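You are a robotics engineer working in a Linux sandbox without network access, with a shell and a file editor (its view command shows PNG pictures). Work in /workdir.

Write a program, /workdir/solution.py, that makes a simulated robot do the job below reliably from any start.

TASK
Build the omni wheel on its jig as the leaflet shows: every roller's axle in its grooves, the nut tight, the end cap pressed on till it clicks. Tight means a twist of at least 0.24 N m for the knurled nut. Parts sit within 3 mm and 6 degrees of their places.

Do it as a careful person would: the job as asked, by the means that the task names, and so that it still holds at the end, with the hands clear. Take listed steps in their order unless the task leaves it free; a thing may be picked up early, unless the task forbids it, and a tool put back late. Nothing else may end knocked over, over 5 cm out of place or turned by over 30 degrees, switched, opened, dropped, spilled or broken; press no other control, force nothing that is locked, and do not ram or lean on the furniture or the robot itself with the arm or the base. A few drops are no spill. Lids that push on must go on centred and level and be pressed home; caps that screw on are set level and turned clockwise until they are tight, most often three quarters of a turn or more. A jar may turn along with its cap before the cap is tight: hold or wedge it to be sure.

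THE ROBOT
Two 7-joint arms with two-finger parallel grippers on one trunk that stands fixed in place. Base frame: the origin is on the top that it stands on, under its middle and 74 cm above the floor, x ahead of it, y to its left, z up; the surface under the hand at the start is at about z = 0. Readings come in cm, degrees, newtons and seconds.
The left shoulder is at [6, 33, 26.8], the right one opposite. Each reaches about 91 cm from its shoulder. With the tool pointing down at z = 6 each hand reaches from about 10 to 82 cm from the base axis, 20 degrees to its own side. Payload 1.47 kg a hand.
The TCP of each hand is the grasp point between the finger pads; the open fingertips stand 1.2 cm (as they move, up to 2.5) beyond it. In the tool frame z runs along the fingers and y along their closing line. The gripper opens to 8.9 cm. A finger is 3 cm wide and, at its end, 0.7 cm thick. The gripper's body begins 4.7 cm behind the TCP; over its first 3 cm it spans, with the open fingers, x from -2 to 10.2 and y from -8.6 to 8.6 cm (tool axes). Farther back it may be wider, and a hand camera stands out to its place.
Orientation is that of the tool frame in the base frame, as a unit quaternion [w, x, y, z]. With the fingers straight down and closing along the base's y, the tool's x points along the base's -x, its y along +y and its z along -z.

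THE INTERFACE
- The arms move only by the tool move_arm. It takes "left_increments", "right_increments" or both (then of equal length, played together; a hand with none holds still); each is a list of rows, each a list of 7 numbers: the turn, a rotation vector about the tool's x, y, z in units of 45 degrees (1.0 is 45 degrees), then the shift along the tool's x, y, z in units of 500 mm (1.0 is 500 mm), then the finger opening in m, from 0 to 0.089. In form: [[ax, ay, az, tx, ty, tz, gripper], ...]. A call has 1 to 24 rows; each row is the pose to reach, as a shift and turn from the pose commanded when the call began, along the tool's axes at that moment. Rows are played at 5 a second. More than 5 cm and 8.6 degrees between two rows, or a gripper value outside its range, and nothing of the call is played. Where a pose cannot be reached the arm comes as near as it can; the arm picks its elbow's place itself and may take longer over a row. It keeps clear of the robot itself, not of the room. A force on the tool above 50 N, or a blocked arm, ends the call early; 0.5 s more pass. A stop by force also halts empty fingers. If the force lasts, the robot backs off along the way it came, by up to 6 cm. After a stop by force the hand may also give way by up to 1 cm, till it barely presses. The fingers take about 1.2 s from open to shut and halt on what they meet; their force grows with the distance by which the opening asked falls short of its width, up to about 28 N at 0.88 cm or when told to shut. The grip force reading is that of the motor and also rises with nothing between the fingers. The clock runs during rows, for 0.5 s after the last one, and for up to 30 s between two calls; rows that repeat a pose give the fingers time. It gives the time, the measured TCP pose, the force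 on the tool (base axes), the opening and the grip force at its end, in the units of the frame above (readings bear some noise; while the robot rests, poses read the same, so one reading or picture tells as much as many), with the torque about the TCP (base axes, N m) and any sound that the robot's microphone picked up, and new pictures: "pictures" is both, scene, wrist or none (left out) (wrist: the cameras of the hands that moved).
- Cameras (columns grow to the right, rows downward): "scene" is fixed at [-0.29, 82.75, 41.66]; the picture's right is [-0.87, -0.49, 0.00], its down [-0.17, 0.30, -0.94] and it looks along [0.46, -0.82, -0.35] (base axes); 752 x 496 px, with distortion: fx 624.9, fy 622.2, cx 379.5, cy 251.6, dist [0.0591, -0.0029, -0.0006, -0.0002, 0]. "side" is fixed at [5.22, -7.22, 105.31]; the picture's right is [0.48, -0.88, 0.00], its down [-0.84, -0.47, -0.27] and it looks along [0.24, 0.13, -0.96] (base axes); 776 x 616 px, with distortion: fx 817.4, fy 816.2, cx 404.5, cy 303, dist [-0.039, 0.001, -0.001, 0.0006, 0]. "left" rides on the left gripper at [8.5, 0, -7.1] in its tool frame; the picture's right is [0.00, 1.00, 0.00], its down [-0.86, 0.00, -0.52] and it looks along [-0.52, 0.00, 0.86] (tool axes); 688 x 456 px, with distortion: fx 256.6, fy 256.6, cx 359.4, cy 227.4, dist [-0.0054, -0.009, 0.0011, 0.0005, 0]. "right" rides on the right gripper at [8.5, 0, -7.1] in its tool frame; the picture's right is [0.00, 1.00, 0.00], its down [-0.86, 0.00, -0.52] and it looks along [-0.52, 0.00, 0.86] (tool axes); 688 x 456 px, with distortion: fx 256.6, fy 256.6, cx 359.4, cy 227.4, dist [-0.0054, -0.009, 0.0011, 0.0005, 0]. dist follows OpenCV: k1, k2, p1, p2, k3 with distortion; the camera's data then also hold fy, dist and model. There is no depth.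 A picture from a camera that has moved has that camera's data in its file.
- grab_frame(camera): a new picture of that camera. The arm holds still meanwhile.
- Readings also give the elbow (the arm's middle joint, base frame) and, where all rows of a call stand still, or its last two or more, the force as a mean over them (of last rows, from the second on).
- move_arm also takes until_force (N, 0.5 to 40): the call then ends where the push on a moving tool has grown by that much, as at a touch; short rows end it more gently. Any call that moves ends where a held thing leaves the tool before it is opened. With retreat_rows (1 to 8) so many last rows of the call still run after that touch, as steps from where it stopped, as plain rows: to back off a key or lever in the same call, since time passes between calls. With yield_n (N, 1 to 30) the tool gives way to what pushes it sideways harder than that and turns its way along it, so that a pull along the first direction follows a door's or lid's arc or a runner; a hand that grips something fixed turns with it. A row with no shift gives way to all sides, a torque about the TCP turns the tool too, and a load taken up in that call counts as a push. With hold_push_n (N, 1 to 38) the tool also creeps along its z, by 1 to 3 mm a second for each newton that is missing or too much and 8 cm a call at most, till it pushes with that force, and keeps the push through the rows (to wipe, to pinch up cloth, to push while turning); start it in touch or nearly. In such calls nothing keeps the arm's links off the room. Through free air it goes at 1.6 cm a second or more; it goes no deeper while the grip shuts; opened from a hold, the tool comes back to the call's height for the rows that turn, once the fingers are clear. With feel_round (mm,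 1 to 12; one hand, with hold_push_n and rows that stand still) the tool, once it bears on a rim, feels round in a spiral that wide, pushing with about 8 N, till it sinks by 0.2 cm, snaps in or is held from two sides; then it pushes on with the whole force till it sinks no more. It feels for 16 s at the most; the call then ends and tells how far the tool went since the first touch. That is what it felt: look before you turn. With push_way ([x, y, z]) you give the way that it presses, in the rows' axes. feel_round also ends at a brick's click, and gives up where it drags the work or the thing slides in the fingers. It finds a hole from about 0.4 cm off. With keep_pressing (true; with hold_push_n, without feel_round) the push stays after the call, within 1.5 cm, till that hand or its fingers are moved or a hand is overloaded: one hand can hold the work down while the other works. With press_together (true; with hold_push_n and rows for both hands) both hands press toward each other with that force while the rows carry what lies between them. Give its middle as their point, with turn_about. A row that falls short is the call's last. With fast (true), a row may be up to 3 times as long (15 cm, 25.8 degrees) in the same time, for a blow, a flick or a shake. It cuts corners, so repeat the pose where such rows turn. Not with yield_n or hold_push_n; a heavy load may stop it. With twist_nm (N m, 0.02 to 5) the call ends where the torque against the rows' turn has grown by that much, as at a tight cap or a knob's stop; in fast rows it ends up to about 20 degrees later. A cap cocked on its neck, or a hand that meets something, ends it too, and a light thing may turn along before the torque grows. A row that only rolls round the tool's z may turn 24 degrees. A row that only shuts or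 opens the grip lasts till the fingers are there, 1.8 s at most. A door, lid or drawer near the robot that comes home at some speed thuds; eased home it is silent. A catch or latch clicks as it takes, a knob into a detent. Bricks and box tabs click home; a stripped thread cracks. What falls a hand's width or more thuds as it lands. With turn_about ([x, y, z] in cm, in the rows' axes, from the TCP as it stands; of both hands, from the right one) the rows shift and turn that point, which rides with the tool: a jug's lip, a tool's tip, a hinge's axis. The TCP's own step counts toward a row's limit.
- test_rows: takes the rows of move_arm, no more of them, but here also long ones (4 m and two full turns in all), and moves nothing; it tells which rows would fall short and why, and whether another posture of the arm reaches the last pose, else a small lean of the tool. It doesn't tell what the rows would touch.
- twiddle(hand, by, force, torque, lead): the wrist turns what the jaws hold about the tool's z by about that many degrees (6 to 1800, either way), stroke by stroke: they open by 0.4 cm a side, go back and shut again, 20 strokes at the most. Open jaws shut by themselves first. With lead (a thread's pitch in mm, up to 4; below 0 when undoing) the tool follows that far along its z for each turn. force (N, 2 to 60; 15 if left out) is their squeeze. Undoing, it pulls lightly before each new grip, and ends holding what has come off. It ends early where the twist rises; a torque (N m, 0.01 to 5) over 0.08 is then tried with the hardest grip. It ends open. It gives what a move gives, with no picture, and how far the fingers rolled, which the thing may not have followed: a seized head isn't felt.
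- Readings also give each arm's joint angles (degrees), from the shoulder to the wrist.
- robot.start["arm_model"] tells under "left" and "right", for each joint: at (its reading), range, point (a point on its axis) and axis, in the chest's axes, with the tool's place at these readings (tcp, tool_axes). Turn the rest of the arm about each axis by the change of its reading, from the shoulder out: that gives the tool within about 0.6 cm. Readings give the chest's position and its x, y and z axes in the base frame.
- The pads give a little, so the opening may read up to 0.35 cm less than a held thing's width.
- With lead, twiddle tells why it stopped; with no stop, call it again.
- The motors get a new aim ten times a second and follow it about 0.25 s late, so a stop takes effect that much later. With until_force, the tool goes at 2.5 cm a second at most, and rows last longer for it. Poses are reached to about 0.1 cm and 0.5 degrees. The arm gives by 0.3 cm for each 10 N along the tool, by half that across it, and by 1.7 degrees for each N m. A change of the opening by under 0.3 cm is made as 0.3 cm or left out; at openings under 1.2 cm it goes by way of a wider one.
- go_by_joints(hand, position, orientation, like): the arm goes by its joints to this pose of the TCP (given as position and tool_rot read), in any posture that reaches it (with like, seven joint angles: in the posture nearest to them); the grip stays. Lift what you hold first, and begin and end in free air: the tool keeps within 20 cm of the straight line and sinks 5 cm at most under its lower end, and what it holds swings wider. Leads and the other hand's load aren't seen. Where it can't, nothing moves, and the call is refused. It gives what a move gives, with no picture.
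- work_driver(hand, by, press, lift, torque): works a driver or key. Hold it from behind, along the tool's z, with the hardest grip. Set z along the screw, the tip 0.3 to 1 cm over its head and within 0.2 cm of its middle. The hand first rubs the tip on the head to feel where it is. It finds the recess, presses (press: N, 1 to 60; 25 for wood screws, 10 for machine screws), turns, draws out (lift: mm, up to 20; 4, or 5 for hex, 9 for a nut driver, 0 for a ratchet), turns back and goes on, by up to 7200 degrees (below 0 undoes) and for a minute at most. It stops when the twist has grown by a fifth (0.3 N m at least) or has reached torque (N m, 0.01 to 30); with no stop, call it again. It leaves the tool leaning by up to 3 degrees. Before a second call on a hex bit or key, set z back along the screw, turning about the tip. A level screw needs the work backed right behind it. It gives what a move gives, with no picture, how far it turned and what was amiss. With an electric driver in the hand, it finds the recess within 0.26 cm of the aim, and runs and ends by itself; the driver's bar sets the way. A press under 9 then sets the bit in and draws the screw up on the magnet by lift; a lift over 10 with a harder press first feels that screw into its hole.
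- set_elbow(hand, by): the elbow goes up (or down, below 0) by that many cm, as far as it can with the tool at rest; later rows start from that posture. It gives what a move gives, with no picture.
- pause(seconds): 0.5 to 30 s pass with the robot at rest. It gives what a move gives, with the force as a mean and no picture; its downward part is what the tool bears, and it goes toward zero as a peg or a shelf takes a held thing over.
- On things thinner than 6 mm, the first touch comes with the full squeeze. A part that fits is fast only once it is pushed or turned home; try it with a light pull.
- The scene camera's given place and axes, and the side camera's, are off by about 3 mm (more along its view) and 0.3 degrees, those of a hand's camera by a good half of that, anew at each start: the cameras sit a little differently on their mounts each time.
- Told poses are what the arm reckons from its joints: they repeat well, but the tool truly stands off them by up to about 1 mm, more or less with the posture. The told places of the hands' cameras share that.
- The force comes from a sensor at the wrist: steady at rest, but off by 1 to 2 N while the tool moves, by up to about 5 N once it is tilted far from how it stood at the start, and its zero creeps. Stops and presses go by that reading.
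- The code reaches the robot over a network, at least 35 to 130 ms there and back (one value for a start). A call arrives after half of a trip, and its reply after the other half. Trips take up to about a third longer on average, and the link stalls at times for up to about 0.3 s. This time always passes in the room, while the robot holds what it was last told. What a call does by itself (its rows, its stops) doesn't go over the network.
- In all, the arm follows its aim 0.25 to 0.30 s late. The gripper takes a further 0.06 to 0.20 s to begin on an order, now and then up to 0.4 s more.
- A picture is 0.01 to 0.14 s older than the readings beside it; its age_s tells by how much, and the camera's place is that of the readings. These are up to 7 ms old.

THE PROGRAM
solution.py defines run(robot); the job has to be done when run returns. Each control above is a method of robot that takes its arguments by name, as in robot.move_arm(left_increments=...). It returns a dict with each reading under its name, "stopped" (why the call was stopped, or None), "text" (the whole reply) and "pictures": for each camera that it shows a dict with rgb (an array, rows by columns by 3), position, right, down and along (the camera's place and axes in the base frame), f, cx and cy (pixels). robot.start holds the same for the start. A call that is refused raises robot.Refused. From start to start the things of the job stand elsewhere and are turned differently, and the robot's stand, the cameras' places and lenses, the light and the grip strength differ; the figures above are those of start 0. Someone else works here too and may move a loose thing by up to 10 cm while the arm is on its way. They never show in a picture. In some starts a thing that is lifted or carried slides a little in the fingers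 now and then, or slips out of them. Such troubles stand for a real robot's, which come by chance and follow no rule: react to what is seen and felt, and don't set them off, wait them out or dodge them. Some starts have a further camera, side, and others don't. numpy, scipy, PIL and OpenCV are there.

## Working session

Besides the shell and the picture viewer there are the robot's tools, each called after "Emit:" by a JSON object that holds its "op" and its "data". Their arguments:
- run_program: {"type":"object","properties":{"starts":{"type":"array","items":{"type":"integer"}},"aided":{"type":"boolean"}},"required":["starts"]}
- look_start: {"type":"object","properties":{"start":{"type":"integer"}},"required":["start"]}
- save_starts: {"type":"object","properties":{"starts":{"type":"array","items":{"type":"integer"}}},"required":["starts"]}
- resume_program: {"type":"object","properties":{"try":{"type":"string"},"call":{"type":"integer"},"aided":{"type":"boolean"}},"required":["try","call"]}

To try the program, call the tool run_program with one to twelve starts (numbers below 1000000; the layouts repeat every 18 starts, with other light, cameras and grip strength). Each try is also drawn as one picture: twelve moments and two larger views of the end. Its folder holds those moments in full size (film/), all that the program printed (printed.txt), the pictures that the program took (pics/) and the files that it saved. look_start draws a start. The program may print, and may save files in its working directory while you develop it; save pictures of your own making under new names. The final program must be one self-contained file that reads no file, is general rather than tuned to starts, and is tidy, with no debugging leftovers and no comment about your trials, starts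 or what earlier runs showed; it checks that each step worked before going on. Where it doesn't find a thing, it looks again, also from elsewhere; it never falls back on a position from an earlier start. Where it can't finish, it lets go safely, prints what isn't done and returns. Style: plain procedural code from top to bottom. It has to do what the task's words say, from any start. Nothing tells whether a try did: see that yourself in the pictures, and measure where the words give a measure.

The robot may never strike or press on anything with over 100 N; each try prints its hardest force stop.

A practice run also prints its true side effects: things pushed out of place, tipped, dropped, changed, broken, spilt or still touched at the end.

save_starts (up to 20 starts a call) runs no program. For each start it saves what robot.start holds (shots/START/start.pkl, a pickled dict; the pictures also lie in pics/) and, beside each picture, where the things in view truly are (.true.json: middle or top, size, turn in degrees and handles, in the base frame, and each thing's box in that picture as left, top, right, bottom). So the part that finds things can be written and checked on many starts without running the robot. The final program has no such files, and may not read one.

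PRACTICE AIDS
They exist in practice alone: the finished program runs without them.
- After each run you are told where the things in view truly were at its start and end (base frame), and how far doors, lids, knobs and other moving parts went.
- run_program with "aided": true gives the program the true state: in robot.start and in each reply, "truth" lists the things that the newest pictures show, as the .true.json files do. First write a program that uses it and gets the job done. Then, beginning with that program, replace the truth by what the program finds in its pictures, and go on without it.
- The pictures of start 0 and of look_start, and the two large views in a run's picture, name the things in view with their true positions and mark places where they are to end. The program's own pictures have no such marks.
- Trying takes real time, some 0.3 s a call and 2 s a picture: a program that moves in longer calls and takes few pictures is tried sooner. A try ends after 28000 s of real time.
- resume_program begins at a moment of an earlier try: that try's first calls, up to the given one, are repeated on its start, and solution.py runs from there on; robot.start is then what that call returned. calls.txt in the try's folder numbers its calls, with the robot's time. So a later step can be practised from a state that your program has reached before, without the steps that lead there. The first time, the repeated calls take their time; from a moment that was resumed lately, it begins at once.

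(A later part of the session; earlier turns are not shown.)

```bash
cd /workdir && cat src/h_place.py src/i_finish.py src/z_run.py
```

```text
# ---------------------------------------------------------------- building in

STUD_TOP = 11.87
# Height of each part when built in, height above that at which it first meets the wheel, and at which it is let go.
STACK = {"hub": (2.8, 1.35, 0), "inner spider": (3.4, 5.29, 1.3), "middle spider": (5.07, 3.62, 0),
         "outer spider": (8.0, 0.69, 0), "washer": (8.9, 2.97, 0.4), "nut": (9.3, 2.57, 1.4), "cap": (11.0, 0.87, 0),
         "roller": (None, 1.1, 0)}


def seat(kind, slot):
    """Where a part belongs, from the jig and the parts built in so far."""
    if kind == "roller":
        spider_kind, turn, axle = ("inner spider", 0, 1.45) if slot < 4 else ("middle spider", 45, 2.72)
        return built(spider_kind)[0]["pose"] @ pose(yaw=turn + 90 * slot) @ pose([SEAT, 0, axle], 90)
    return pose([*built()[0]["pose"][:2, 3], STACK[kind][0]], yaw_of(top_layer()[0]["pose"]))


def top_layer():
    """The uppermost of jig, hub and spiders, and what lies on it."""
    parts = built()
    return parts[max(i for i, t in enumerate(parts) if t["kind"] in ("jig", "hub") or "spider" in t["kind"]):]


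def check_wheel(views):
    """Measures where the wheel stands as seen from this posture of the arm; hub and spiders have some play."""
    before = [built()[0]["pose"], top_layer()[0]["pose"]]  # dbg
    for _ in range(1 + bool(built("washer"))):  # turning the nut takes the wheel along
        fit([built()], views, [0.1, 0.1, 0, 0, 0, 0], THINGS, error=0.2)
        if built("hub"):
            fit([built()[1:]], views, [0, 0, 0, 0, 0, 1.5], THINGS, error=0.3)
    if built("inner spider") and not built("outer spider"):
        fit([top_layer()], views, [0.04, 0.04, 0, 0, 0, 1], THINGS, error=0.15)
    log("  wheel", step_between(before[0], built()[0]["pose"])[[0, 1, 5]], "top", step_between(before[1], top_layer()[0]["pose"])[[0, 1, 5]], versus(top_layer()[0]))  # dbg


def downward(hand):
    return (tool(hand)[:3, :3].T @ [0, 0, -1]).tolist()


def push(hand, force=6):
    move(hand, None, rest=7, hold_push_n=force, push_way=downward(hand))


def wiggle(hand):
    """Turns and shifts the held part a very little to and fro while it presses down."""
    axes, rows = tool(hand)[:3, :3], []
    for phase in np.radians(np.arange(0, 1080, 45)):
        size = min(1, phase / 3, (6 * np.pi - 0.78 - phase) / 3)
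        turn = np.array([0, 0, 1.6 * size * math.sin(phase * 2 / 3)])
        shift = 0.1 * size * np.array([math.cos(phase), math.sin(phase), 0])
        rows.append([*(turn @ axes / 45), *(shift @ axes / 50), NOW[hand]["opening"] / 100])
    call("move_arm", **{hand + "_increments": np.array(rows).tolist()}, hold_push_n=5, push_way=downward(hand))
    note_aim(hand, tool(hand))


def feel(hand, force=8):
    move(hand, None, rest=3, hold_push_n=force, feel_round=3, push_way=downward(hand))


def load_height(hand):
    return (tool(hand) @ NOW[hand]["held"])[2, 3]


def lower_in(hand, entry, bottom, margin):
    """Lowers the held part, which meets the wheel at the entry height, to the bottom, freeing it where it catches."""
    remedies = [feel, push] * 2 if NOW[hand]["thing"]["kind"] in ("nut", "washer") else [push, wiggle, feel] * 2
    for _ in range(12):
        height = load_height(hand)
        slow = height > entry - 0.3 or height < bottom + 1.5
        goal = bottom - 0.15 if height < bottom + 1.8 else entry - 0.6 if slow else bottom + 1.2
        step, force = (0.08, 4) if slow else (0.25, 6)
        stopped = move(hand, raised(aimed(hand), goal - height), step=step, until_force=force)
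        log("  lowered to %.2f" % (load_height(hand) - bottom), bool(stopped), forces(hand))  # dbg
        if stopped and load_height(hand) > bottom + margin and holds(hand):
            view = look(hand)
            check_grip(hand, view)
            draw("caught", [NOW[hand]["thing"]] + built(), [view])  # dbg
        if load_height(hand) < bottom + margin or not holds(hand) or (stopped and not remedies):
            break
        if stopped:
            name = remedies[0].__name__  # dbg
            remedies.pop(0)(hand)
            log("  %s to %.2f" % (name, load_height(hand) - bottom), forces(hand))  # dbg
    return holds(hand) and load_height(hand) < bottom + margin


def turn_in_seat(hand, thing, held, slot):
    """How a part held thus is best turned in its seat, or None if the hand can't put it in."""
    kind = thing["kind"]
    cost, gap, turn = best_turn(hand, thing, held, seat(kind, slot), (24, 32) if slot < 4 else (14, 22), STACK[kind][2])
    log("  turn in seat", hand, kind, slot, "cost %.0f gap %.2f" % (cost, gap))  # dbg
    if kind == "roller":
        firm = abs(held[0, 3]) < 1.1 and held[2, 3] < fingertip(GRIPS[kind][0]) - 0.08
        return turn if cost < 200 and firm and abs(held[1, 0]) < 0.5 and gap > -0.05 else None
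    return turn if cost < 200 and -held[2, 2] > 0.99 else None


def line_up(hand, slot):
    """Brings the held part just over its seat, correcting by sight on the way. Gives its turn in the seat, or None."""
    thing = NOW[hand]["thing"]
    kind = thing["kind"]
    bottom, entry, _ = STACK[kind]

    def aim(height):
        return raised(seat(kind, slot) @ turn @ inv(NOW[hand]["held"]), height)

    turn = turn_in_seat(hand, thing, NOW[hand]["held"], slot)
    if turn is None or not travel(hand, aim(0)):
        return None
    clear = entry + 3.5 if kind in ("roller", "hub") else STUD_TOP + 1.5 - bottom
    for height in (clear, entry + 0.6):
        if not holds(hand) or move(hand, aim(height), step=2 if height == clear else 0.5, until_force=8):
            return None
        view = look(hand)
        merit = check_grip(hand, view)
        check_wheel([view])
        draw("insert", [thing] + built(), [view])  # dbg
        if merit < SURE:
            return None
        move(hand, aim(height))
    move(hand, aim(entry + 0.3))
    log("  miss", step_between(tool(hand), aim(entry + 0.3)))  # dbg
    return turn


def miss_from_seat(thing, target, views):
    """Fits a part at or somewhat over its seat: how far it is off, and how well the views agree."""
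    axes, trials = pose(yaw=yaw_of(target))[:3, :3], []
    for height in (0, 0.4, 0.8, 1.2):
        trial = {**thing, "pose": raised(target, height)}
        if thing["kind"] == "nut":
            trial["pose"] = max([trial["pose"] @ pose(yaw=yaw) for yaw in range(0, 30, 6)],
                                key=lambda T: agreement({**thing, "pose": T}, views, built()))
        others = [t for t in THINGS if t is not thing]
        fit([[trial]], views, [0.2, 0.2, 0.3, 0 if thing["kind"] == "roller" else 2, 2, 3], others, axes, 0.2)
        trials.append((agreement(trial, views, others) - 0.05 * (height > 0), trial["pose"]))
    merit, thing["pose"] = max(trials, key=lambda t: t[0])
    return step_between(target, thing["pose"], axes), merit


def check_seat(thing, target, views):
    """Looks whether a part that has been let go lies in its seat; if not, it counts as loose where it is seen."""
    miss, merit = miss_from_seat(thing, target, views)
    log("  placed", miss, "merit %.2f" % merit, versus(thing))  # dbg
    draw("placed", [thing] + built(), views)  # dbg
    x, y, z, roll, pitch, yaw = abs(miss)
    if thing["kind"] == "roller":
        seated = x < 0.45 and y + 2.7 * math.radians(yaw) < 0.24 and z < 0.25 and pitch < 6
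    else:
        seated = max(x, y, z) < 0.27 and max(roll, pitch) < (3 if "spider" in thing["kind"] else 6)
    forget(thing)
    if merit > SURE:
        T = nudged(target, [0, 0, 0, 0, 0, miss[5] * (thing["kind"] != "roller")]) if seated else thing["pose"]
        THINGS.append({"kind": thing["kind"], "pose": T, "built": seated, "step": thing["step"]})
    log("NOTE not seated") if not (seated and merit > SURE) else None  # dbg
    return seated and merit > SURE


def look_at_wheel(hand):
    views = [look(hand)] + side_look(hand)
    check_wheel(views)
    return views


def check_rollers(hand):
    """Looks again at the rollers of the top layer, one of which may have left its grooves."""
    for thing in top_layer()[1:]:
        T = pose(seat(*thing["step"])[:3, 3], yaw_of(seat(*thing["step"])) + 90) @ pose([0, 0, 9]) @ DOWN
        if thing["kind"] == "roller" and any(travel(hand, T @ pose(yaw=turn)) and not move(hand, T @ pose(yaw=turn))
                                             for turn in (0, 90, -90, 180)):
            views = look_at_wheel(hand)
            check_seat(thing, seat(*thing["step"]), views)


def meets_thread(hand):
    """Lowers the nut on till it sits on the thread; the wrong way up it slides past it."""
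    stopped = move(hand, raised(aimed(hand), -0.8), step=0.08, until_force=3)
    log("  thread at %.2f" % (load_height(hand) - STACK["nut"][0]), bool(stopped), forces(hand))  # dbg
    return bool(stopped) and holds(hand)


def at_nut(hand):
    return pose([*seat("nut", 0)[:2, 3], 9.9 + fingertip(3.2)], yaw_of(aimed(hand) @ DOWN)) @ DOWN


def onto_nut(hand):
    T = at_nut(hand)
    move(hand, raised(T, max(0, aimed(hand)[2, 3] - T[2, 3])))
    move(hand, T, step=0.3, until_force=6)


def off_nut(hand):
    """Lets go of the nut and gives views of the wheel."""
    grip(hand, 4.8)
    move(hand, raised(at_nut(hand), 5))
    return look_at_wheel(hand)


def square_up(hand, views):
    """Tightening takes up the hub's play on the jig. Turns the whole wheel back, too lightly to loosen the nut."""
    for _ in range(3):
        askew = (yaw_of(top_layer()[0]["pose"]) - yaw_of(built()[0]["pose"]) + 45) % 90 - 45
        log("  askew %.1f" % askew, versus(top_layer()[0]))  # dbg
        if askew > -1.5:
            break
        onto_nut(hand)
        grip(hand, 2.8)
        move(hand, nudged(aimed(hand), [0, 0, 0, 0, 0, min(6, -askew)]), turn=0.4, twist_nm=0.08)
        log("  turned back", NOW["reply"]["stopped"], forces(hand), NOW["reply"][hand + "_gripper_force"])  # dbg
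        views = off_nut(hand)
    return views


def screw_down(hand, thing):
    """Runs the nut, which has been started on the stud, down and tightens it. Tells whether it is seen to be down."""
    grip(hand, 4.8)
    NOW[hand]["thing"] = None
    for attempt in range(3):
        onto_nut(hand)
        for turn in [-360] * (attempt > 0) + [900] * 5:
            stopped = call("twiddle", hand=hand, by=turn, force=15, torque=0.35 if turn > 0 else 0.8,
                           lead=math.copysign(1.5, turn))["stopped"]
            note_aim(hand, tool(hand))
            log("  twiddled", turn, stopped, forces(hand))  # dbg
            if stopped and turn > 0:
                break
        views = off_nut(hand)
        miss, merit = miss_from_seat(thing, seat("nut", 0), views)
        log("  nut", miss, "merit %.2f" % merit, versus(thing))  # dbg
        log("  truth", [(u["name"], u["yaw"]) for u in _TRUTH[0] if u["name"] in ("knurled nut", "drive hub")])  # dbg
        if merit < SURE or norm(miss[:2]) > 0.5:
            forget(thing)
            return False
        if "rose to the torque" in str(stopped) and miss[2] < 0.27:
            views = square_up(hand, views)
            log("  truth", [(u["name"], u["yaw"]) for u in _TRUTH[0] if u["name"] in ("knurled nut", "drive hub")])  # dbg
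            return check_seat(thing, seat("nut", 0), views)
    raise RuntimeError("the nut is on the stud but doesn't run down tight")


def press_on(hand):
    """Presses the held cap onto the stud till it clicks."""
    NOW["heard"] = ""
    move(hand, raised(aimed(hand), -1.0), step=0.08, until_force=3)
    for press, force in ((feel, 14), (push, 20), (feel, 26)):
        if holds(hand) and not clicked():
            press(hand, force)
            log("  pressed", force, "%.2f" % (load_height(hand) - STACK["cap"][0]), forces(hand))  # dbg
    return clicked()


def clicked():
    return "snap" in NOW["heard"] or "click" in NOW["heard"]


def build_in(hand, step):
    """Puts the held part into the wheel; if it won't go in, puts it down on the table."""
    thing, (kind, slot) = NOW[hand]["thing"], step
    _, entry, release = STACK[kind]
    thing["step"], stuck = step, 0
    for _ in range(3):
        turn = line_up(hand, slot)
        if turn is None:
            break
        checkpoint("over_" + kind) if kind in ("nut", "cap") else None  # dbg
        target = seat(kind, slot) @ turn
        if kind == "cap":
            home = press_on(hand)
        else:
            home = lower_in(hand, target[2, 3] + entry, target[2, 3] + release, 0.5 if kind == "hub" else 0.24)
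        if home and (kind != "nut" or meets_thread(hand)):
            thing["pose"] = target
            if kind == "nut":
                return screw_down(hand, thing)
            let_go(hand)
            views = look_at_wheel(hand)
            return check_seat(thing, seat(kind, slot) @ turn, views)
        stuck += 1
        move(hand, raised(aimed(hand), 4), step=0.4)
    lift(hand)
    if check_load(hand):
        set_down(hand)
        if stuck > 2 and kind in ("nut", "cap"):  # it must be upside down
            thing["pose"] = thing["pose"] @ pose([0, 0, shape(kind)["high"][2] - 0.1], roll=180)
    if stuck > 1 and "spider" in kind:
        check_rollers(hand)
    return False


# ---------------------------------------------------------------- the job

ORDER = [("hub", 0), ("inner spider", 0), *[("roller", k) for k in range(4)], ("middle spider", 0),
         *[("roller", k) for k in range(4, 8)], ("outer spider", 0), ("washer", 0), ("nut", 0), ("cap", 0)]


def in_the_way(thing):
    """Whether a loose part would lie on or under the wheel, or so near to it that it could hardly be gripped."""
    wheel = finished_wheel()
    if thing["kind"] == "hub" or apart(thing, wheel) > 17:
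        return False
    if norm(skin(thing)[:, :2] - wheel["pose"][:2, 3], axis=1).min() < 6.7:
        return True
    fixed = [t for t in THINGS if t["kind"] not in GRIPS]
    with_wheel, without = [plan_grasp(thing, things, {})["cost"] for things in (fixed + [wheel], fixed)]
    log("in the way?", thing["kind"], describe(thing), round(with_wheel), round(without))  # dbg
    return with_wheel > without + 20


def take_one(things, handicap):
    """Picks up whichever of the things is easiest to get at. Gives the hand that has it, or None."""
    plans = []
    for thing in sorted(things, key=lambda t: apart(t, built()[0]) + 50 * t.get("hard", 0)):
        plans.append(plan_grasp(thing, THINGS, handicap))
        thing["hard"] = plans[-1]["cost"] > 35
        if not thing["hard"]:
            break
    plan = min(plans, key=lambda option: option["cost"])
    thing, hand = plan["thing"], plan["hand"]
    thing["tries"] = thing.get("tries", 0) + 1
    if not hand:
        tree = cKDTree(skin(thing))
        gaps = [(tree.query(skin(t))[0].min(), k) for k, t in enumerate(loose()) if t is not thing]
        if gaps and min(gaps)[0] < 2:
            loose()[min(gaps)[1]]["in the way"] = True
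    if not hand or not pick(plan) or (plan["poor"] and not toppled(thing) and shift_aside(hand)):
        return None
    return hand if lift_out(hand) else None


def clear_the_jig():
    """Moves the parts that are in the wheel's way to free spots of the table."""
    for _ in range(12):
        for thing in loose():
            if "in the way" not in thing:
                thing["in the way"] = in_the_way(thing)
        things = [thing for thing in loose() if thing["in the way"] and thing.get("tries", 0) < 5]
        if not things:
            break
        hand = take_one(things, {})
        if hand:
            set_down(hand)
        checkpoint("aside")  # dbg


def try_step(step):
    """One attempt to fetch a part and build it in, with the hand that can put it in if both reach it."""
    kind, slot = step
    closed, height, beyond, yaws = GRIPS[kind]
    plain = inv(pose([0, 0, height], yaws[0]) @ DOWN @ pose([0, 0, beyond - fingertip(closed)]))
    handicap = {hand: 2 * REGRIP * (turn_in_seat(hand, {"kind": kind}, plain, slot) is None) for hand in HANDS}
    hand = take_one(loose(kind), handicap)
    if hand:
        build_in(hand, step)


def steps_left():
    return [step for step in ORDER if step not in [thing.get("step") for thing in built()]]


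def build_wheel():
    attempts = dict.fromkeys(ORDER, 0)
    while steps_left():
        step = steps_left()[0]
        kind = step[0]
        checkpoint("step%d" % len(built()))  # dbg
        attempts[step] += 1
        if attempts[step] > 15:
            raise RuntimeError(f"the {kind} could not be built in")
        for thing in [thing for thing in loose(kind) if thing.get("tries", 0) > 3]:
            forget(thing)
        if len(known(kind)) < WANTED[kind] and not search(kind) and not loose(kind):
            raise RuntimeError(f"the {kind} is not to be found")
        clear_the_jig()
        if loose(kind):
            try_step(step)
        if "dropped by" in NOW:  # what fell may have hit the wheel
            check_rollers(NOW.pop("dropped by"))


def run(robot):
    NOW.update(robot=robot, reply=robot.start, heard="")
    for hand in HANDS:
        NOW[hand] = {"opening": 8.9, "offset": np.zeros(3), "thing": None}
        note_aim(hand, tool(hand))
    load_arms(robot.start)
    load_cameras(robot.start)
    try:
        survey()
        log([(t["kind"], describe(t)) for t in THINGS])  # dbg
        build_wheel()
    except (RuntimeError, LookupError, ValueError, robot.Refused) as trouble:
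        print("Stopped:", trouble)
    for hand in HANDS:
        if holds(hand):
            set_down(hand)
        park(hand)
    print("Not built in: " + ", ".join(kind for kind, _ in steps_left()) if steps_left() else "The wheel is built.")
```

```bash
cd /workdir && W=200 python3 dev/ev.py 038_start143 125 205 | cut -c1-200; ls runs/038_start143 | head -60
```

```text
== 038_start143
125 aim left [-0.13 -0.01 -0.07 -0. -0.34 0.]
125 wheel [0.02 -0.02 -0.] top [0.02 -0.02 -0.]
125 placed [0.02 -0.02 -0.05 -0.04 0.11 -1.44] merit 0.65 | true-est [-0.02 0.03 0.02] dyaw 0.5 tilt 0
125 turn in seat left inner spider 0 cost 32 gap -0.06
125 turn in seat right inner spider 0 cost 35 gap -0.06
125 plan inner spider (19.86 -12.23 -0.00 y36.5 t0.0) cost 8 left (([0. , 0. , 2.8]), ([-90., 0., 0.]), 6.44, '')
129 pick (19.86 -12.23 -0.00 y36.5 t0.0) -> (19.85 -12.17 0.00 y36.4 t0.0) merit 0.86 | true-est [0.05 -0.03 -0.03] dyaw 0.6 tilt 0
132 gripped F [0.1, 0.0, 0.2] M [-0.05, 0.0, 0.01] w 4.80 28.4 [-0.01 -0.02 0.01 -0.05 -0.1 0.08]
134 turn in seat left inner spider 0 cost 32 gap -0.05
135 NOTE FORCED DROP inner spider [27.3 2.31 19.99]
136 aim left [-0.12 -0.02 -0.08 -0.15 -0.05 -0.02]
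137 LOST inner spider (31.01 9.38 19.92 y126.4 t179.8)
144 detect inner spider (23.00 -8.96 -0.00 y68.3 t0.0) score 1.59 merit 0.71
144 detect inner spider (23.00 -8.97 -0.01 y68.4 t0.4) score 1.38 merit 0.56
144 detect inner spider (38.83 -35.24 -0.00 y18.9 t0.0) score 0.71 merit 0.00
144 detect inner spider (38.49 -34.20 1.00 y18.8 t0.0) score 0.61 merit 0.00
144 detect inner spider (39.99 -16.70 1.00 y48.4 t0.0) score 0.54 merit 0.00
144 plan inner spider (23.00 -8.96 -0.00 y68.3 t0.0) cost 9 left (([0. , 0. , 2.8]), ([-90., 0., 0.]), 6.44, '')
144 plan inner spider (23.00 -8.96 -0.00 y68.3 t0.0) cost 9 left (([0. , 0. , 2.8]), ([-90., 0., 0.]), 6.44, '')
144 in the way? inner spider (23.00 -8.96 -0.00 y68.3 t0.0) 9 9
144 turn in seat left inner spider 0 cost 34 gap -0.06
144 turn in seat right inner spider 0 cost 34 gap -0.06
144 plan inner spider (23.00 -8.96 -0.00 y68.3 t0.0) cost 9 left (([0. , 0. , 2.8]), ([-90., 0., 0.]), 6.44, '')
148 pick (23.00 -8.96 -0.00 y68.3 t0.0) -> (23.03 -8.89 0.00 y68.4 t0.0) merit 0.74 | true-est [0.07 -0.01 -0.03] dyaw -0.4 tilt 180
151 gripped F [0.0, 0.4, 0.5] M [0.03, 0.07, -0.01] w 4.80 27.8 [0.03 -0.01 0.07 0.23 -0.04 0.08]
153 turn in seat left inner spider 0 cost 25 gap 0.01
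156 grip [-0.02 0.02 -0. 0.09 0.13 -0.08] merit 0.71 0 | true-est [0.05 0.05 0.05] dyaw 0.4 tilt 180
156 wheel [-0.06 0. 0.] top [-0.06 0. -0.03] | true-est [0.06 0.02 -0.03] dyaw 0.5 tilt 0
159 grip [-0. 0. -0.01 0.02 -0.06 0.01] merit 0.69 0 | true-est [0.02 -0. 0.01] dyaw 0.5 tilt 180
159 wheel [0.06 -0.01 -0.] top [0.06 -0.01 0.28] | true-est [0. 0.03 -0.03] dyaw 0.2 tilt 0
161 miss [-0.02 -0.03 -0.04 -0. -0.15 0.21]
162 lowered to 3.41 False F [0.0, 0.3, -0.7] M [-0.03, 0.0, 0.01] w 4.80
163 lowered to 1.19 False F [-0.1, 0.2, -0.8] M [-0.02, 0.0, 0.01] w 4.80
164 lowered to -0.15 False F [0.0, 0.3, -0.7] M [-0.03, 0.0, 0.01] w 4.80
171 wheel [0.03 0.03 0.] top [0.03 0.03 0.75] | true-est [-0.02 0.01 -0.03] dyaw -1.5 tilt 0
171 placed [-0.06 -0.01 -0.01 -0.2 0.04 -1.22] merit 0.67 | true-est [-0.03 0.06 -0.01] dyaw -0.3 tilt 180
171 turn in seat left roller 0 cost 16 gap 0.44
171 turn in seat right roller 0 cost 11 gap 0.44
171 plan roller (39.00 -5.00 1.39 y0.0 t0.0) cost 8 left (([0. , 0. , 1.8]), ([0., 0., 0.]), 4.35, '')
178 pick (39.00 -5.00 1.39 y0.0 t0.0) -> (38.98 -5.02 1.29 y0.1 t4.4) merit 0.73 | true-est [0.02 0.02 0.11] dyaw -0.1 tilt 5
181 gripped F [-0.3, 0.4, 0.2] M [-0.01, -0.04, 0.01] w 2.76 27.9 [-0. 0.02 -0.08 -0.11 0.06 -0.09]
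183 turn in seat left roller 0 cost 18 gap 0.38
186 grip [-0.02 0.02 0. -0. -1.08 -0.27] merit 0.64 0 | true-est [0.06 0.01 0.11] dyaw 1.0 tilt 32
186 wheel [0.05 -0.07 0.] top [0.04 -0.06 0.13] | true-est [-0.07 0.06 -0.02] dyaw -0.5 tilt 180
189 grip [-0.01 0. 0.01 -0. -0.45 0.19] merit 0.64 0 | true-est [0.12 0.02 0.1] dyaw -0.1 tilt 31
189 wheel [-0. 0.02 0.] top [-0.01 0.02 -0.01] | true-est [-0.06 0.04 -0.02] dyaw -0.4 tilt 180
191 miss [0.02 -0.03 0.03 0.02 -0.17 0.19]
192 lowered to 0.22 True F [-0.5, 0.6, 1.0] M [-0.04, 0.0, 0.02] w 2.76
199 wheel [-0.01 -0.03 -0.] top [-0.01 -0.03 -0.11] | true-est [0.05 -0.03 -0.02] dyaw -0.3 tilt 180
199 placed [-0.09 -0.03 0.4 -0. 0.3 0.4] merit 0.66 | true-est [0.01 0.01 0.05] dyaw 0.3 tilt 26
199 NOTE not seated
199 plan roller (29.29 10.29 5.25 y178.7 t-0.3) cost 23 right (([-0. , -0.8, 1.7]), ([0., 0., 24.]), 4.35, '')
201 go over: making room right 25 0
   repeats: {}
c047.pkl
c067.pkl
c087.pkl
c125.pkl
c144.pkl
c171.pkl
c199.pkl
c221.pkl
c249.pkl
c270.pkl
c300.pkl
c320.pkl
c348.pkl
c368.pkl
c400.pkl
c420.pkl
c448.pkl
c468.pkl
c498.pkl
c518.pkl
c547.pkl
c568.pkl
c596.pkl
c618.pkl
c646.pkl
c667.pkl
c698.pkl
c720.pkl
c741.pkl
c769.pkl
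c790.pkl
c818.pkl
c840.pkl
c863.pkl
calls.txt
d054_pick.pkl
d054_pick0.jpg
d054_pick1.jpg
d062_aside.pkl
d062_aside0.jpg
d074_pick.pkl
d074_pick0.jpg
d074_pick1.jpg
d082_aside.pkl
d082_aside0.jpg
d095_pick.pkl
d095_pick0.jpg
d095_pick1.jpg
d103_insert.pkl
d103_insert0.jpg
d106_insert.pkl
d106_insert0.jpg
d110_caught.pkl
d110_caught0.jpg
d113_caught.pkl
d113_caught0.jpg
d116_caught.pkl
d116_caught0.jpg
d125_placed.pkl
d125_placed0.jpg
```

```bash
cd /workdir && W=200 python3 dev/ev.py 038_start141 85 345 | grep -v "move_arm stopped=None$" | cut -c1-190 | head -150
```

```text
== 038_start141
85 set down [0.06 -0. -0.2 0.12 -0.15 -0.27] F [0.2, 0.4, 0.0] M [-0.02, 0.06, 0.02] w 2.76
88 turn in seat left hub 0 cost 2 gap 1.75
88 turn in seat right hub 0 cost 3 gap 1.75
88 plan hub (38.41 13.59 -0.00 y9.2 t0.0) cost 6 left (([0. , -0. , 5.3]), ([180., 0., 0.]), 3.77, '')
91 aim left [0.17 -0.27 0.54 -0.57 -0.05 0.07]
92 aim left [-0.21 0.35 -0.6 0.47 -0.08 0.11]
94 aim left [0.26 -0.14 0.4 -0.35 0.09 -0.11]
95 pick (38.41 13.59 -0.00 y9.2 t0.0) -> (38.14 13.55 -0.00 y-16.2 t0.0) merit 0.04 | true-est [0.36 -2.85 0.27] dyaw 27.2 tilt 8
95 LOST hub (38.14 13.55 -0.00 y-16.2 t0.0)
95 detect hub (37.96 10.75 -0.00 y2.7 t0.0) score 1.10 merit 0.40
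95 detect hub (37.99 10.77 1.00 y13.4 t0.0) score 1.07 merit 0.25
95 detect hub (42.36 16.63 3.90 y135.4 t93.6) score 0.68 merit 0.16
95 detect hub (40.52 12.78 2.57 y123.6 t91.9) score 0.79 merit 0.11
95 detect hub (40.29 12.45 2.61 y-155.2 t81.9) score 0.75 merit 0.10
95 detect hub (42.54 16.53 2.29 y-40.0 t86.9) score 0.71 merit 0.11
95 detect hub (38.07 13.19 2.79 y-139.4 t88.5) score 0.71 merit 0.10
95 detect hub (39.63 11.77 0.00 y-14.8 t0.0) score 0.40 merit 0.15
95 detect hub (38.40 12.80 1.00 y18.4 t0.0) score 0.29 merit 0.10
95 detect hub (41.53 11.63 1.00 y7.4 t0.0) score 0.31 merit 0.07
96 aim left [-0.23 0. -0.42 0.34 0.03 -0.]
103 detect hub (38.01 10.57 -0.00 y13.9 t0.0) score 1.10 merit 0.70
103 detect hub (37.96 10.59 -0.29 y14.2 t1.9) score 1.04 merit 0.51
103 detect hub (49.88 -23.11 3.37 y-177.6 t101.9) score 0.93 merit 0.37
103 detect hub (42.54 -19.05 2.59 y-84.3 t75.8) score 0.92 merit 0.34
103 detect hub (42.82 -17.42 3.69 y45.4 t103.9) score 0.93 merit 0.33
103 detect hub (50.45 -24.41 2.29 y31.5 t100.6) score 0.94 merit 0.31
103 detect hub (52.98 -29.06 2.43 y-123.0 t95.5) score 0.93 merit 0.30
103 detect hub (21.07 3.01 1.00 y-1.4 t0.0) score 0.68 merit 0.17
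103 turn in seat left hub 0 cost 3 gap 1.75
103 turn in seat right hub 0 cost 3 gap 1.75
103 plan hub (38.01 10.57 -0.00 y13.9 t0.0) cost 7 left (([0. , -0. , 5.3]), ([0., 0., 0.]), 3.77, '')
110 pick (38.01 10.57 -0.00 y13.9 t0.0) -> (37.93 10.69 -0.00 y8.3 t0.0) merit 0.61 | true-est [-0.03 0.01 -0.03] dyaw 2.7 tilt 0
113 gripped F [0.1, 0.5, -0.1] M [0.01, 0.06, 0.02] w 2.20 18.6 [0. 0. 0.01 0. 0. -0.]
115 turn in seat left hub 0 cost 1 gap 1.76
116 NOTE FORCED DROP hub [37.83 10.52 20.]
118 LOST hub (31.41 5.80 20.00 y-171.7 t179.9)
125 detect hub (34.27 2.70 2.22 y85.6 t101.7) score 1.15 merit 0.59
125 detect hub (34.16 2.74 2.33 y95.5 t102.5) score 1.15 merit 0.58
125 detect hub (42.60 -19.17 2.01 y29.4 t73.9) score 0.95 merit 0.32
125 detect hub (42.38 -18.90 2.62 y21.4 t71.1) score 0.94 merit 0.29
125 turn in seat left hub 0 cost 3 gap 1.75
125 turn in seat right hub 0 cost 3 gap 1.75
125 plan hub (34.27 2.70 2.22 y85.6 t101.7) cost 400 None None
125 plan cap (36.25 -0.93 -0.00 y-0.0 t0.0) cost 117 left (([0.3, -0.2, 3.]), ([-30., -15., -0.]), 3.0, 'POOR')
129 pick (36.25 -0.93 -0.00 y-0.0 t0.0) -> (36.32 -0.87 -0.00 y-0.0 t0.0) merit 0.61 | true-est [-0.12 -0.03 0.] dyaw -38.0 tilt 0
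132 gripped F [0.5, 0.3, -0.8] M [-0.05, 0.04, -0.01] w 2.16 18.1 [0.04 -0.03 0. -0.06 -0.09 0.08]
132 low way [38. 13. 0.] None
132 low way [28. -24. 0.] 3.5
138 set down [0. -0.06 0.01 -0.01 0. 0.08] F [0.3, 0.5, -0.2] M [-0.08, 0.01, -0.01] w 2.16
141 turn in seat left hub 0 cost 2 gap 1.75
141 turn in seat right hub 0 cost 3 gap 1.75
141 plan hub (34.27 2.70 2.22 y85.6 t101.7) cost 73 left (([-1.7, -0. , 3.3]), ([180., 70., 0.]), 3.77, 'POOR')
148 pick (34.27 2.70 2.22 y85.6 t101.7) -> (34.26 2.82 2.43 y103.3 t103.3) merit 0.62 | true-est [-0.05 0.01 0.12] dyaw 2.7 tilt 102
151 gripped F [0.5, 1.2, 0.4] M [-0.09, 0.1, 0.06] w 2.20 19.7 [0. -0.03 0.07 -0.14 0.1 -0.13]
153 turn in seat left hub 0 cost 1000 gap 0.95
153 spot [38. 13. 0.] cost 6
156 grip [-0.05 -0.04 0.02 -0.08 0.18 0.54] merit 0.52 0 | true-est [0. -0.07 0.03] dyaw 0.6 tilt 27
158 set down [0.03 -0.04 0.02 -0.08 -0.17 0.09] F [0.7, 1.1, 0.1] M [-0.08, 0.08, 0.07] w 2.20
161 turn in seat left hub 0 cost 2 gap 1.75
161 turn in seat right hub 0 cost 3 gap 1.75
161 plan hub (38.00 13.00 0.00 y90.0 t0.0) cost 7 left (([0. , 0. , 5.3]), ([180., 0., 0.]), 3.77, '')
168 pick (38.00 13.00 0.00 y90.0 t0.0) -> (38.18 12.10 -0.04 y92.4 t5.5) merit 0.33 | true-est [-0. -0.42 0.03] dyaw 1.6 tilt 0
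168 LOST hub (38.18 12.10 -0.04 y92.4 t5.5)
168 detect hub (38.18 12.13 -0.00 y5.1 t0.0) score 1.03 merit 0.57
168 detect hub (38.25 13.16 1.00 y-4.1 t0.0) score 0.89 merit 0.23
168 detect hub (43.04 10.47 2.38 y57.2 t96.7) score 0.66 merit 0.19
168 detect hub (36.29 14.14 2.24 y-77.9 t87.2) score 0.68 merit 0.14
168 detect hub (42.73 16.92 2.76 y93.1 t75.6) score 0.67 merit 0.10
168 detect hub (42.62 7.26 2.61 y-165.6 t92.0) score 0.73 merit 0.09
168 detect hub (42.94 8.26 2.90 y88.0 t74.8) score 0.75 merit 0.08
168 detect hub (42.87 6.81 -0.00 y16.1 t0.0) score 0.32 merit 0.17
168 detect hub (38.45 14.26 -0.00 y-16.9 t0.0) score 0.34 merit 0.15
168 detect hub (37.91 16.02 1.00 y-4.9 t0.0) score 0.33 merit 0.07
168 turn in seat left hub 0 cost 2 gap 1.75
168 turn in seat right hub 0 cost 3 gap 1.75
168 plan hub (38.18 12.13 -0.00 y5.1 t0.0) cost 12 right (([-0. , 0. , 5.3]), ([90., 0., 0.]), 3.77, '')
176 pick (38.18 12.13 -0.00 y5.1 t0.0) -> (38.19 12.05 0.00 y4.7 t0.0) merit 0.60 | true-est [-0.09 0.05 -0.03] dyaw -0.7 tilt 0
179 gripped F [0.0, -0.1, 0.5] M [0.05, -0.02, 0.0] w 2.20 19.6 [0.02 0.03 0.04 -0.08 0.08 0.07]
181 turn in seat right hub 0 cost 2 gap 2.00
182 NOTE FORCED DROP hub [30.1 5.4 20.04]
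183 move_arm stopped=None | heard: thud
184 LOST hub (23.91 0.33 19.98 y-85.2 t179.9)
192 detect hub (33.36 -6.57 2.17 y5.6 t101.4) score 1.14 merit 0.61
192 detect hub (33.35 -6.55 2.18 y11.5 t101.4) score 1.10 merit 0.60
192 detect hub (51.85 -23.23 3.64 y-179.4 t90.0) score 1.02 merit 0.51
192 detect hub (52.45 -23.17 2.86 y176.9 t87.6) score 1.02 merit 0.45
192 detect hub (43.61 -20.85 1.94 y59.7 t64.7) score 1.01 merit 0.36
192 detect hub (21.08 -2.15 1.00 y0.6 t0.0) score 0.71 merit 0.20
192 detect hub (37.75 -13.05 -0.00 y-22.1 t0.0) score 0.67 merit 0.18
192 detect hub (27.90 -2.12 1.00 y1.7 t0.0) score 0.67 merit 0.16
192 turn in seat left hub 0 cost 3 gap 1.75
192 turn in seat right hub 0 cost 2 gap 1.75
192 plan hub (33.36 -6.57 2.17 y5.6 t101.4) cost 400 None None
192 plan middle spider (34.22 -14.09 -0.00 y-1.9 t0.0) cost 7 right (([0. , -0. , 3.8]), ([-45., 0., 0.]), 6.44, '')
199 pick (34.22 -14.09 -0.00 y-1.9 t0.0) -> (34.45 -14.29 0.00 y-0.9 t0.0) merit 0.20 | true-est [-0.05 -0.51 0.04] dyaw -0.1 tilt 0
199 LOST middle spider (34.45 -14.29 0.00 y-0.9 t0.0)
199 detect middle spider (34.43 -14.94 0.00 y-0.8 t0.0) score 1.42 merit 0.82
199 detect middle spider (34.43 -14.92 0.06 y-0.8 t0.2) score 1.05 merit 0.68
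199 detect middle spider (35.23 -10.91 0.00 y55.0 t0.0) score 0.51 merit 0.11
199 detect middle spider (33.27 -11.90 -0.00 y47.7 t0.0) score 0.53 merit 0.10
199 detect middle spider (33.11 -11.43 1.00 y54.1 t0.0) score 0.49 merit 0.10
199 turn in seat left hub 0 cost 3 gap 1.75
199 turn in seat right hub 0 cost 2 gap 1.75
199 plan hub (33.36 -6.57 2.17 y5.6 t101.4) cost 400 None None
199 plan middle spider (34.43 -14.94 0.00 y-0.8 t0.0) cost 5 right (([0. , -0. , 3.8]), ([-45., 0., 0.]), 6.44, '')
203 pick (34.43 -14.94 0.00 y-0.8 t0.0) -> (34.44 -14.92 0.00 y-0.8 t0.0) merit 0.83 | true-est [-0.04 0.12 0.04] dyaw -0.2 tilt 0
206 gripped F [-0.3, -0.3, 0.5] M [0.08, -0.1, -0.04] w 4.80 21.2 [0.01 0.01 -0.01 0. 0. -0.12]
208 spot [34. -17. 0.] cost 0
211 grip [0.02 -0.01 -0.08 -0.01 0.15 0.06] merit 0.81 0 | true-est [-0.02 0.04 -0.08] dyaw 0.2 tilt 0
213 set down [-0. 0.03 0.1 -0.03 0.03 -0.08] F [-0.3, 0.4, 0.2] M [0.02, -0.11, 0.01] w 4.80
216 turn in seat left hub 0 cost 3 gap 1.75
216 turn in seat right hub 0 cost 1 gap 1.75
216 plan hub (33.36 -6.57 2.17 y5.6 t101.4) cost 86 left (([-1.7, -0. , 3.3]), ([180., 70., 0.]), 2.97, 'POOR')
224 pick (33.36 -6.57 2.17 y5.6 t101.4) -> (33.40 -6.28 2.40 y24.4 t103.7) merit 0.57 | true-est [-0.12 -0.07 0.17] dyaw -3.4 tilt 102
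227 gripped F [0.8, 0.6, -1.6] M [-0.02, -0.03, -0.03] w 2.20 18.8 [-0.02 0. 0.01 -0.06 -0.13 -0.12]
229 turn in seat left hub 0 cost 1000 gap 0.95
229 spot [38. 13. 0.] cost 6
232 grip [-0.13 0.02 -0.02 0.6 -1.17 0.16] merit 0.43 0 | true-est [-0.08 -0.22 0.25] dyaw -0.4 tilt 26
234 set down [0.06 -0.02 -0.17 0.2 -0. 0.29] F [0.3, 1.2, 0.2] M [-0.06, 0.07, 0.04] w 2.20
237 turn in seat left hub 0 cost 2 gap 1.75
237 turn in seat right hub 0 cost 3 gap 1.75
237 plan hub (38.00 13.00 0.00 y90.0 t0.0) cost 7 left (([0. , 0. , 5.3]), ([180., 0., 0.]), 3.77, '')
244 pick (38.00 13.00 0.00 y90.0 t0.0) -> (37.83 12.17 -0.07 y87.9 t4.0) merit 0.40 | true-est [-0.11 -0.27 0.05] dyaw -0.9 tilt 0
244 NOTE plan anew [-0.17 -0.83 -0.07 -3.91 0.92 -2.14] 2.0
244 turn in seat left hub 0 cost 2 gap 1.75
244 turn in seat right hub 0 cost 3 gap 1.75
244 plan hub (37.83 12.17 -0.07 y87.9 t4.0) cost 14 left (([0. , 0. , 5.3]), ([180., 0., 0.]), 3.77, '')
251 pick (37.83 12.17 -0.07 y87.9 t4.0) -> (37.84 12.19 -0.07 y89.0 t4.0) merit 0.49 | true-est [-0.11 -0.3 0.05] dyaw -2.0 tilt 0
254 gripped F [0.1, 0.1, 0.6] M [-0.04, 0.02, 0.0] w 2.20 18.4 [0.07 0.01 0.06 0.03 0.09 -0.1]
256 turn in seat left hub 0 cost 1 gap 2.00
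259 grip [0.17 0.03 -0.21 -0.77 4.39 0.23] merit 0.57 9 | true-est [-0.07 -0.11 -0.07] dyaw 0.1 tilt 4
259 wheel [-0.01 0.09 0.] top [-0.01 0.09 0.]
262 grip [0.04 0.02 -0.01 -0.2 0.34 -1.1] merit 0.55 0 | true-est [-0.01 -0.14 -0.11] dyaw -1.4 tilt 1
262 wheel [-0.03 0.03 -0.] top [-0.03 0.03 -0.]
264 miss [0.03 0.06 -0.05 -0.32 0.12 -0.09]
265 lowered to 1.39 True F [0.1, 1.2, 0.0] M [-0.05, 0.04, 0.01] w 2.20
266 grip [0.1 0.02 -0.01 -0.19 0.74 -0.72] merit 0.59 0 | true-est [-0.04 -0.14 -0.13] dyaw -1.9 tilt 1
267 push to 0.12 F [-1.1, 2.4, 4.7] M [0.11, 0.07, 0.03] w 2.20
268 lowered to 0.11 True F [-0.2, 1.2, 0.6] M [-0.08, 0.03, 0.0] w 2.20
275 wheel [-0.04 0.01 -0.] top [-0.04 0.01 -0.]
275 placed [-0.13 0. -0. 0.72 0.57 -0.23] merit 0.64 | true-est [-0.06 -0.02 -0.03] dyaw -0.8 tilt 0
275 turn in seat left inner spider 0 cost 32 gap -0.06
275 turn in seat right inner spider 0 cost 35 gap -0.06
275 plan inner spider (18.06 -17.34 -0.00 y13.9 t0.0) cost 9 left (([-0. , 0. , 2.8]), ([180., 0., 0.]), 6.44, '')
276 go over: making room left 17 0
280 pick (18.06 -17.34 -0.00 y13.9 t0.0) -> (18.18 -17.34 0.00 y14.2 t0.0) merit 0.84 | true-est [-0.18 0.14 -0.03] dyaw -0.2 tilt 0
283 gripped F [0.2, 1.0, 0.6] M [-0.05, 0.1, -0.01] w 4.80 20.6 [0.04 -0.02 0.05 0.1 0.13 0.03]
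285 turn in seat left inner spider 0 cost 28 gap -0.01
286 NOTE FORCED DROP inner spider [20.24 -11.23 20.02]
```

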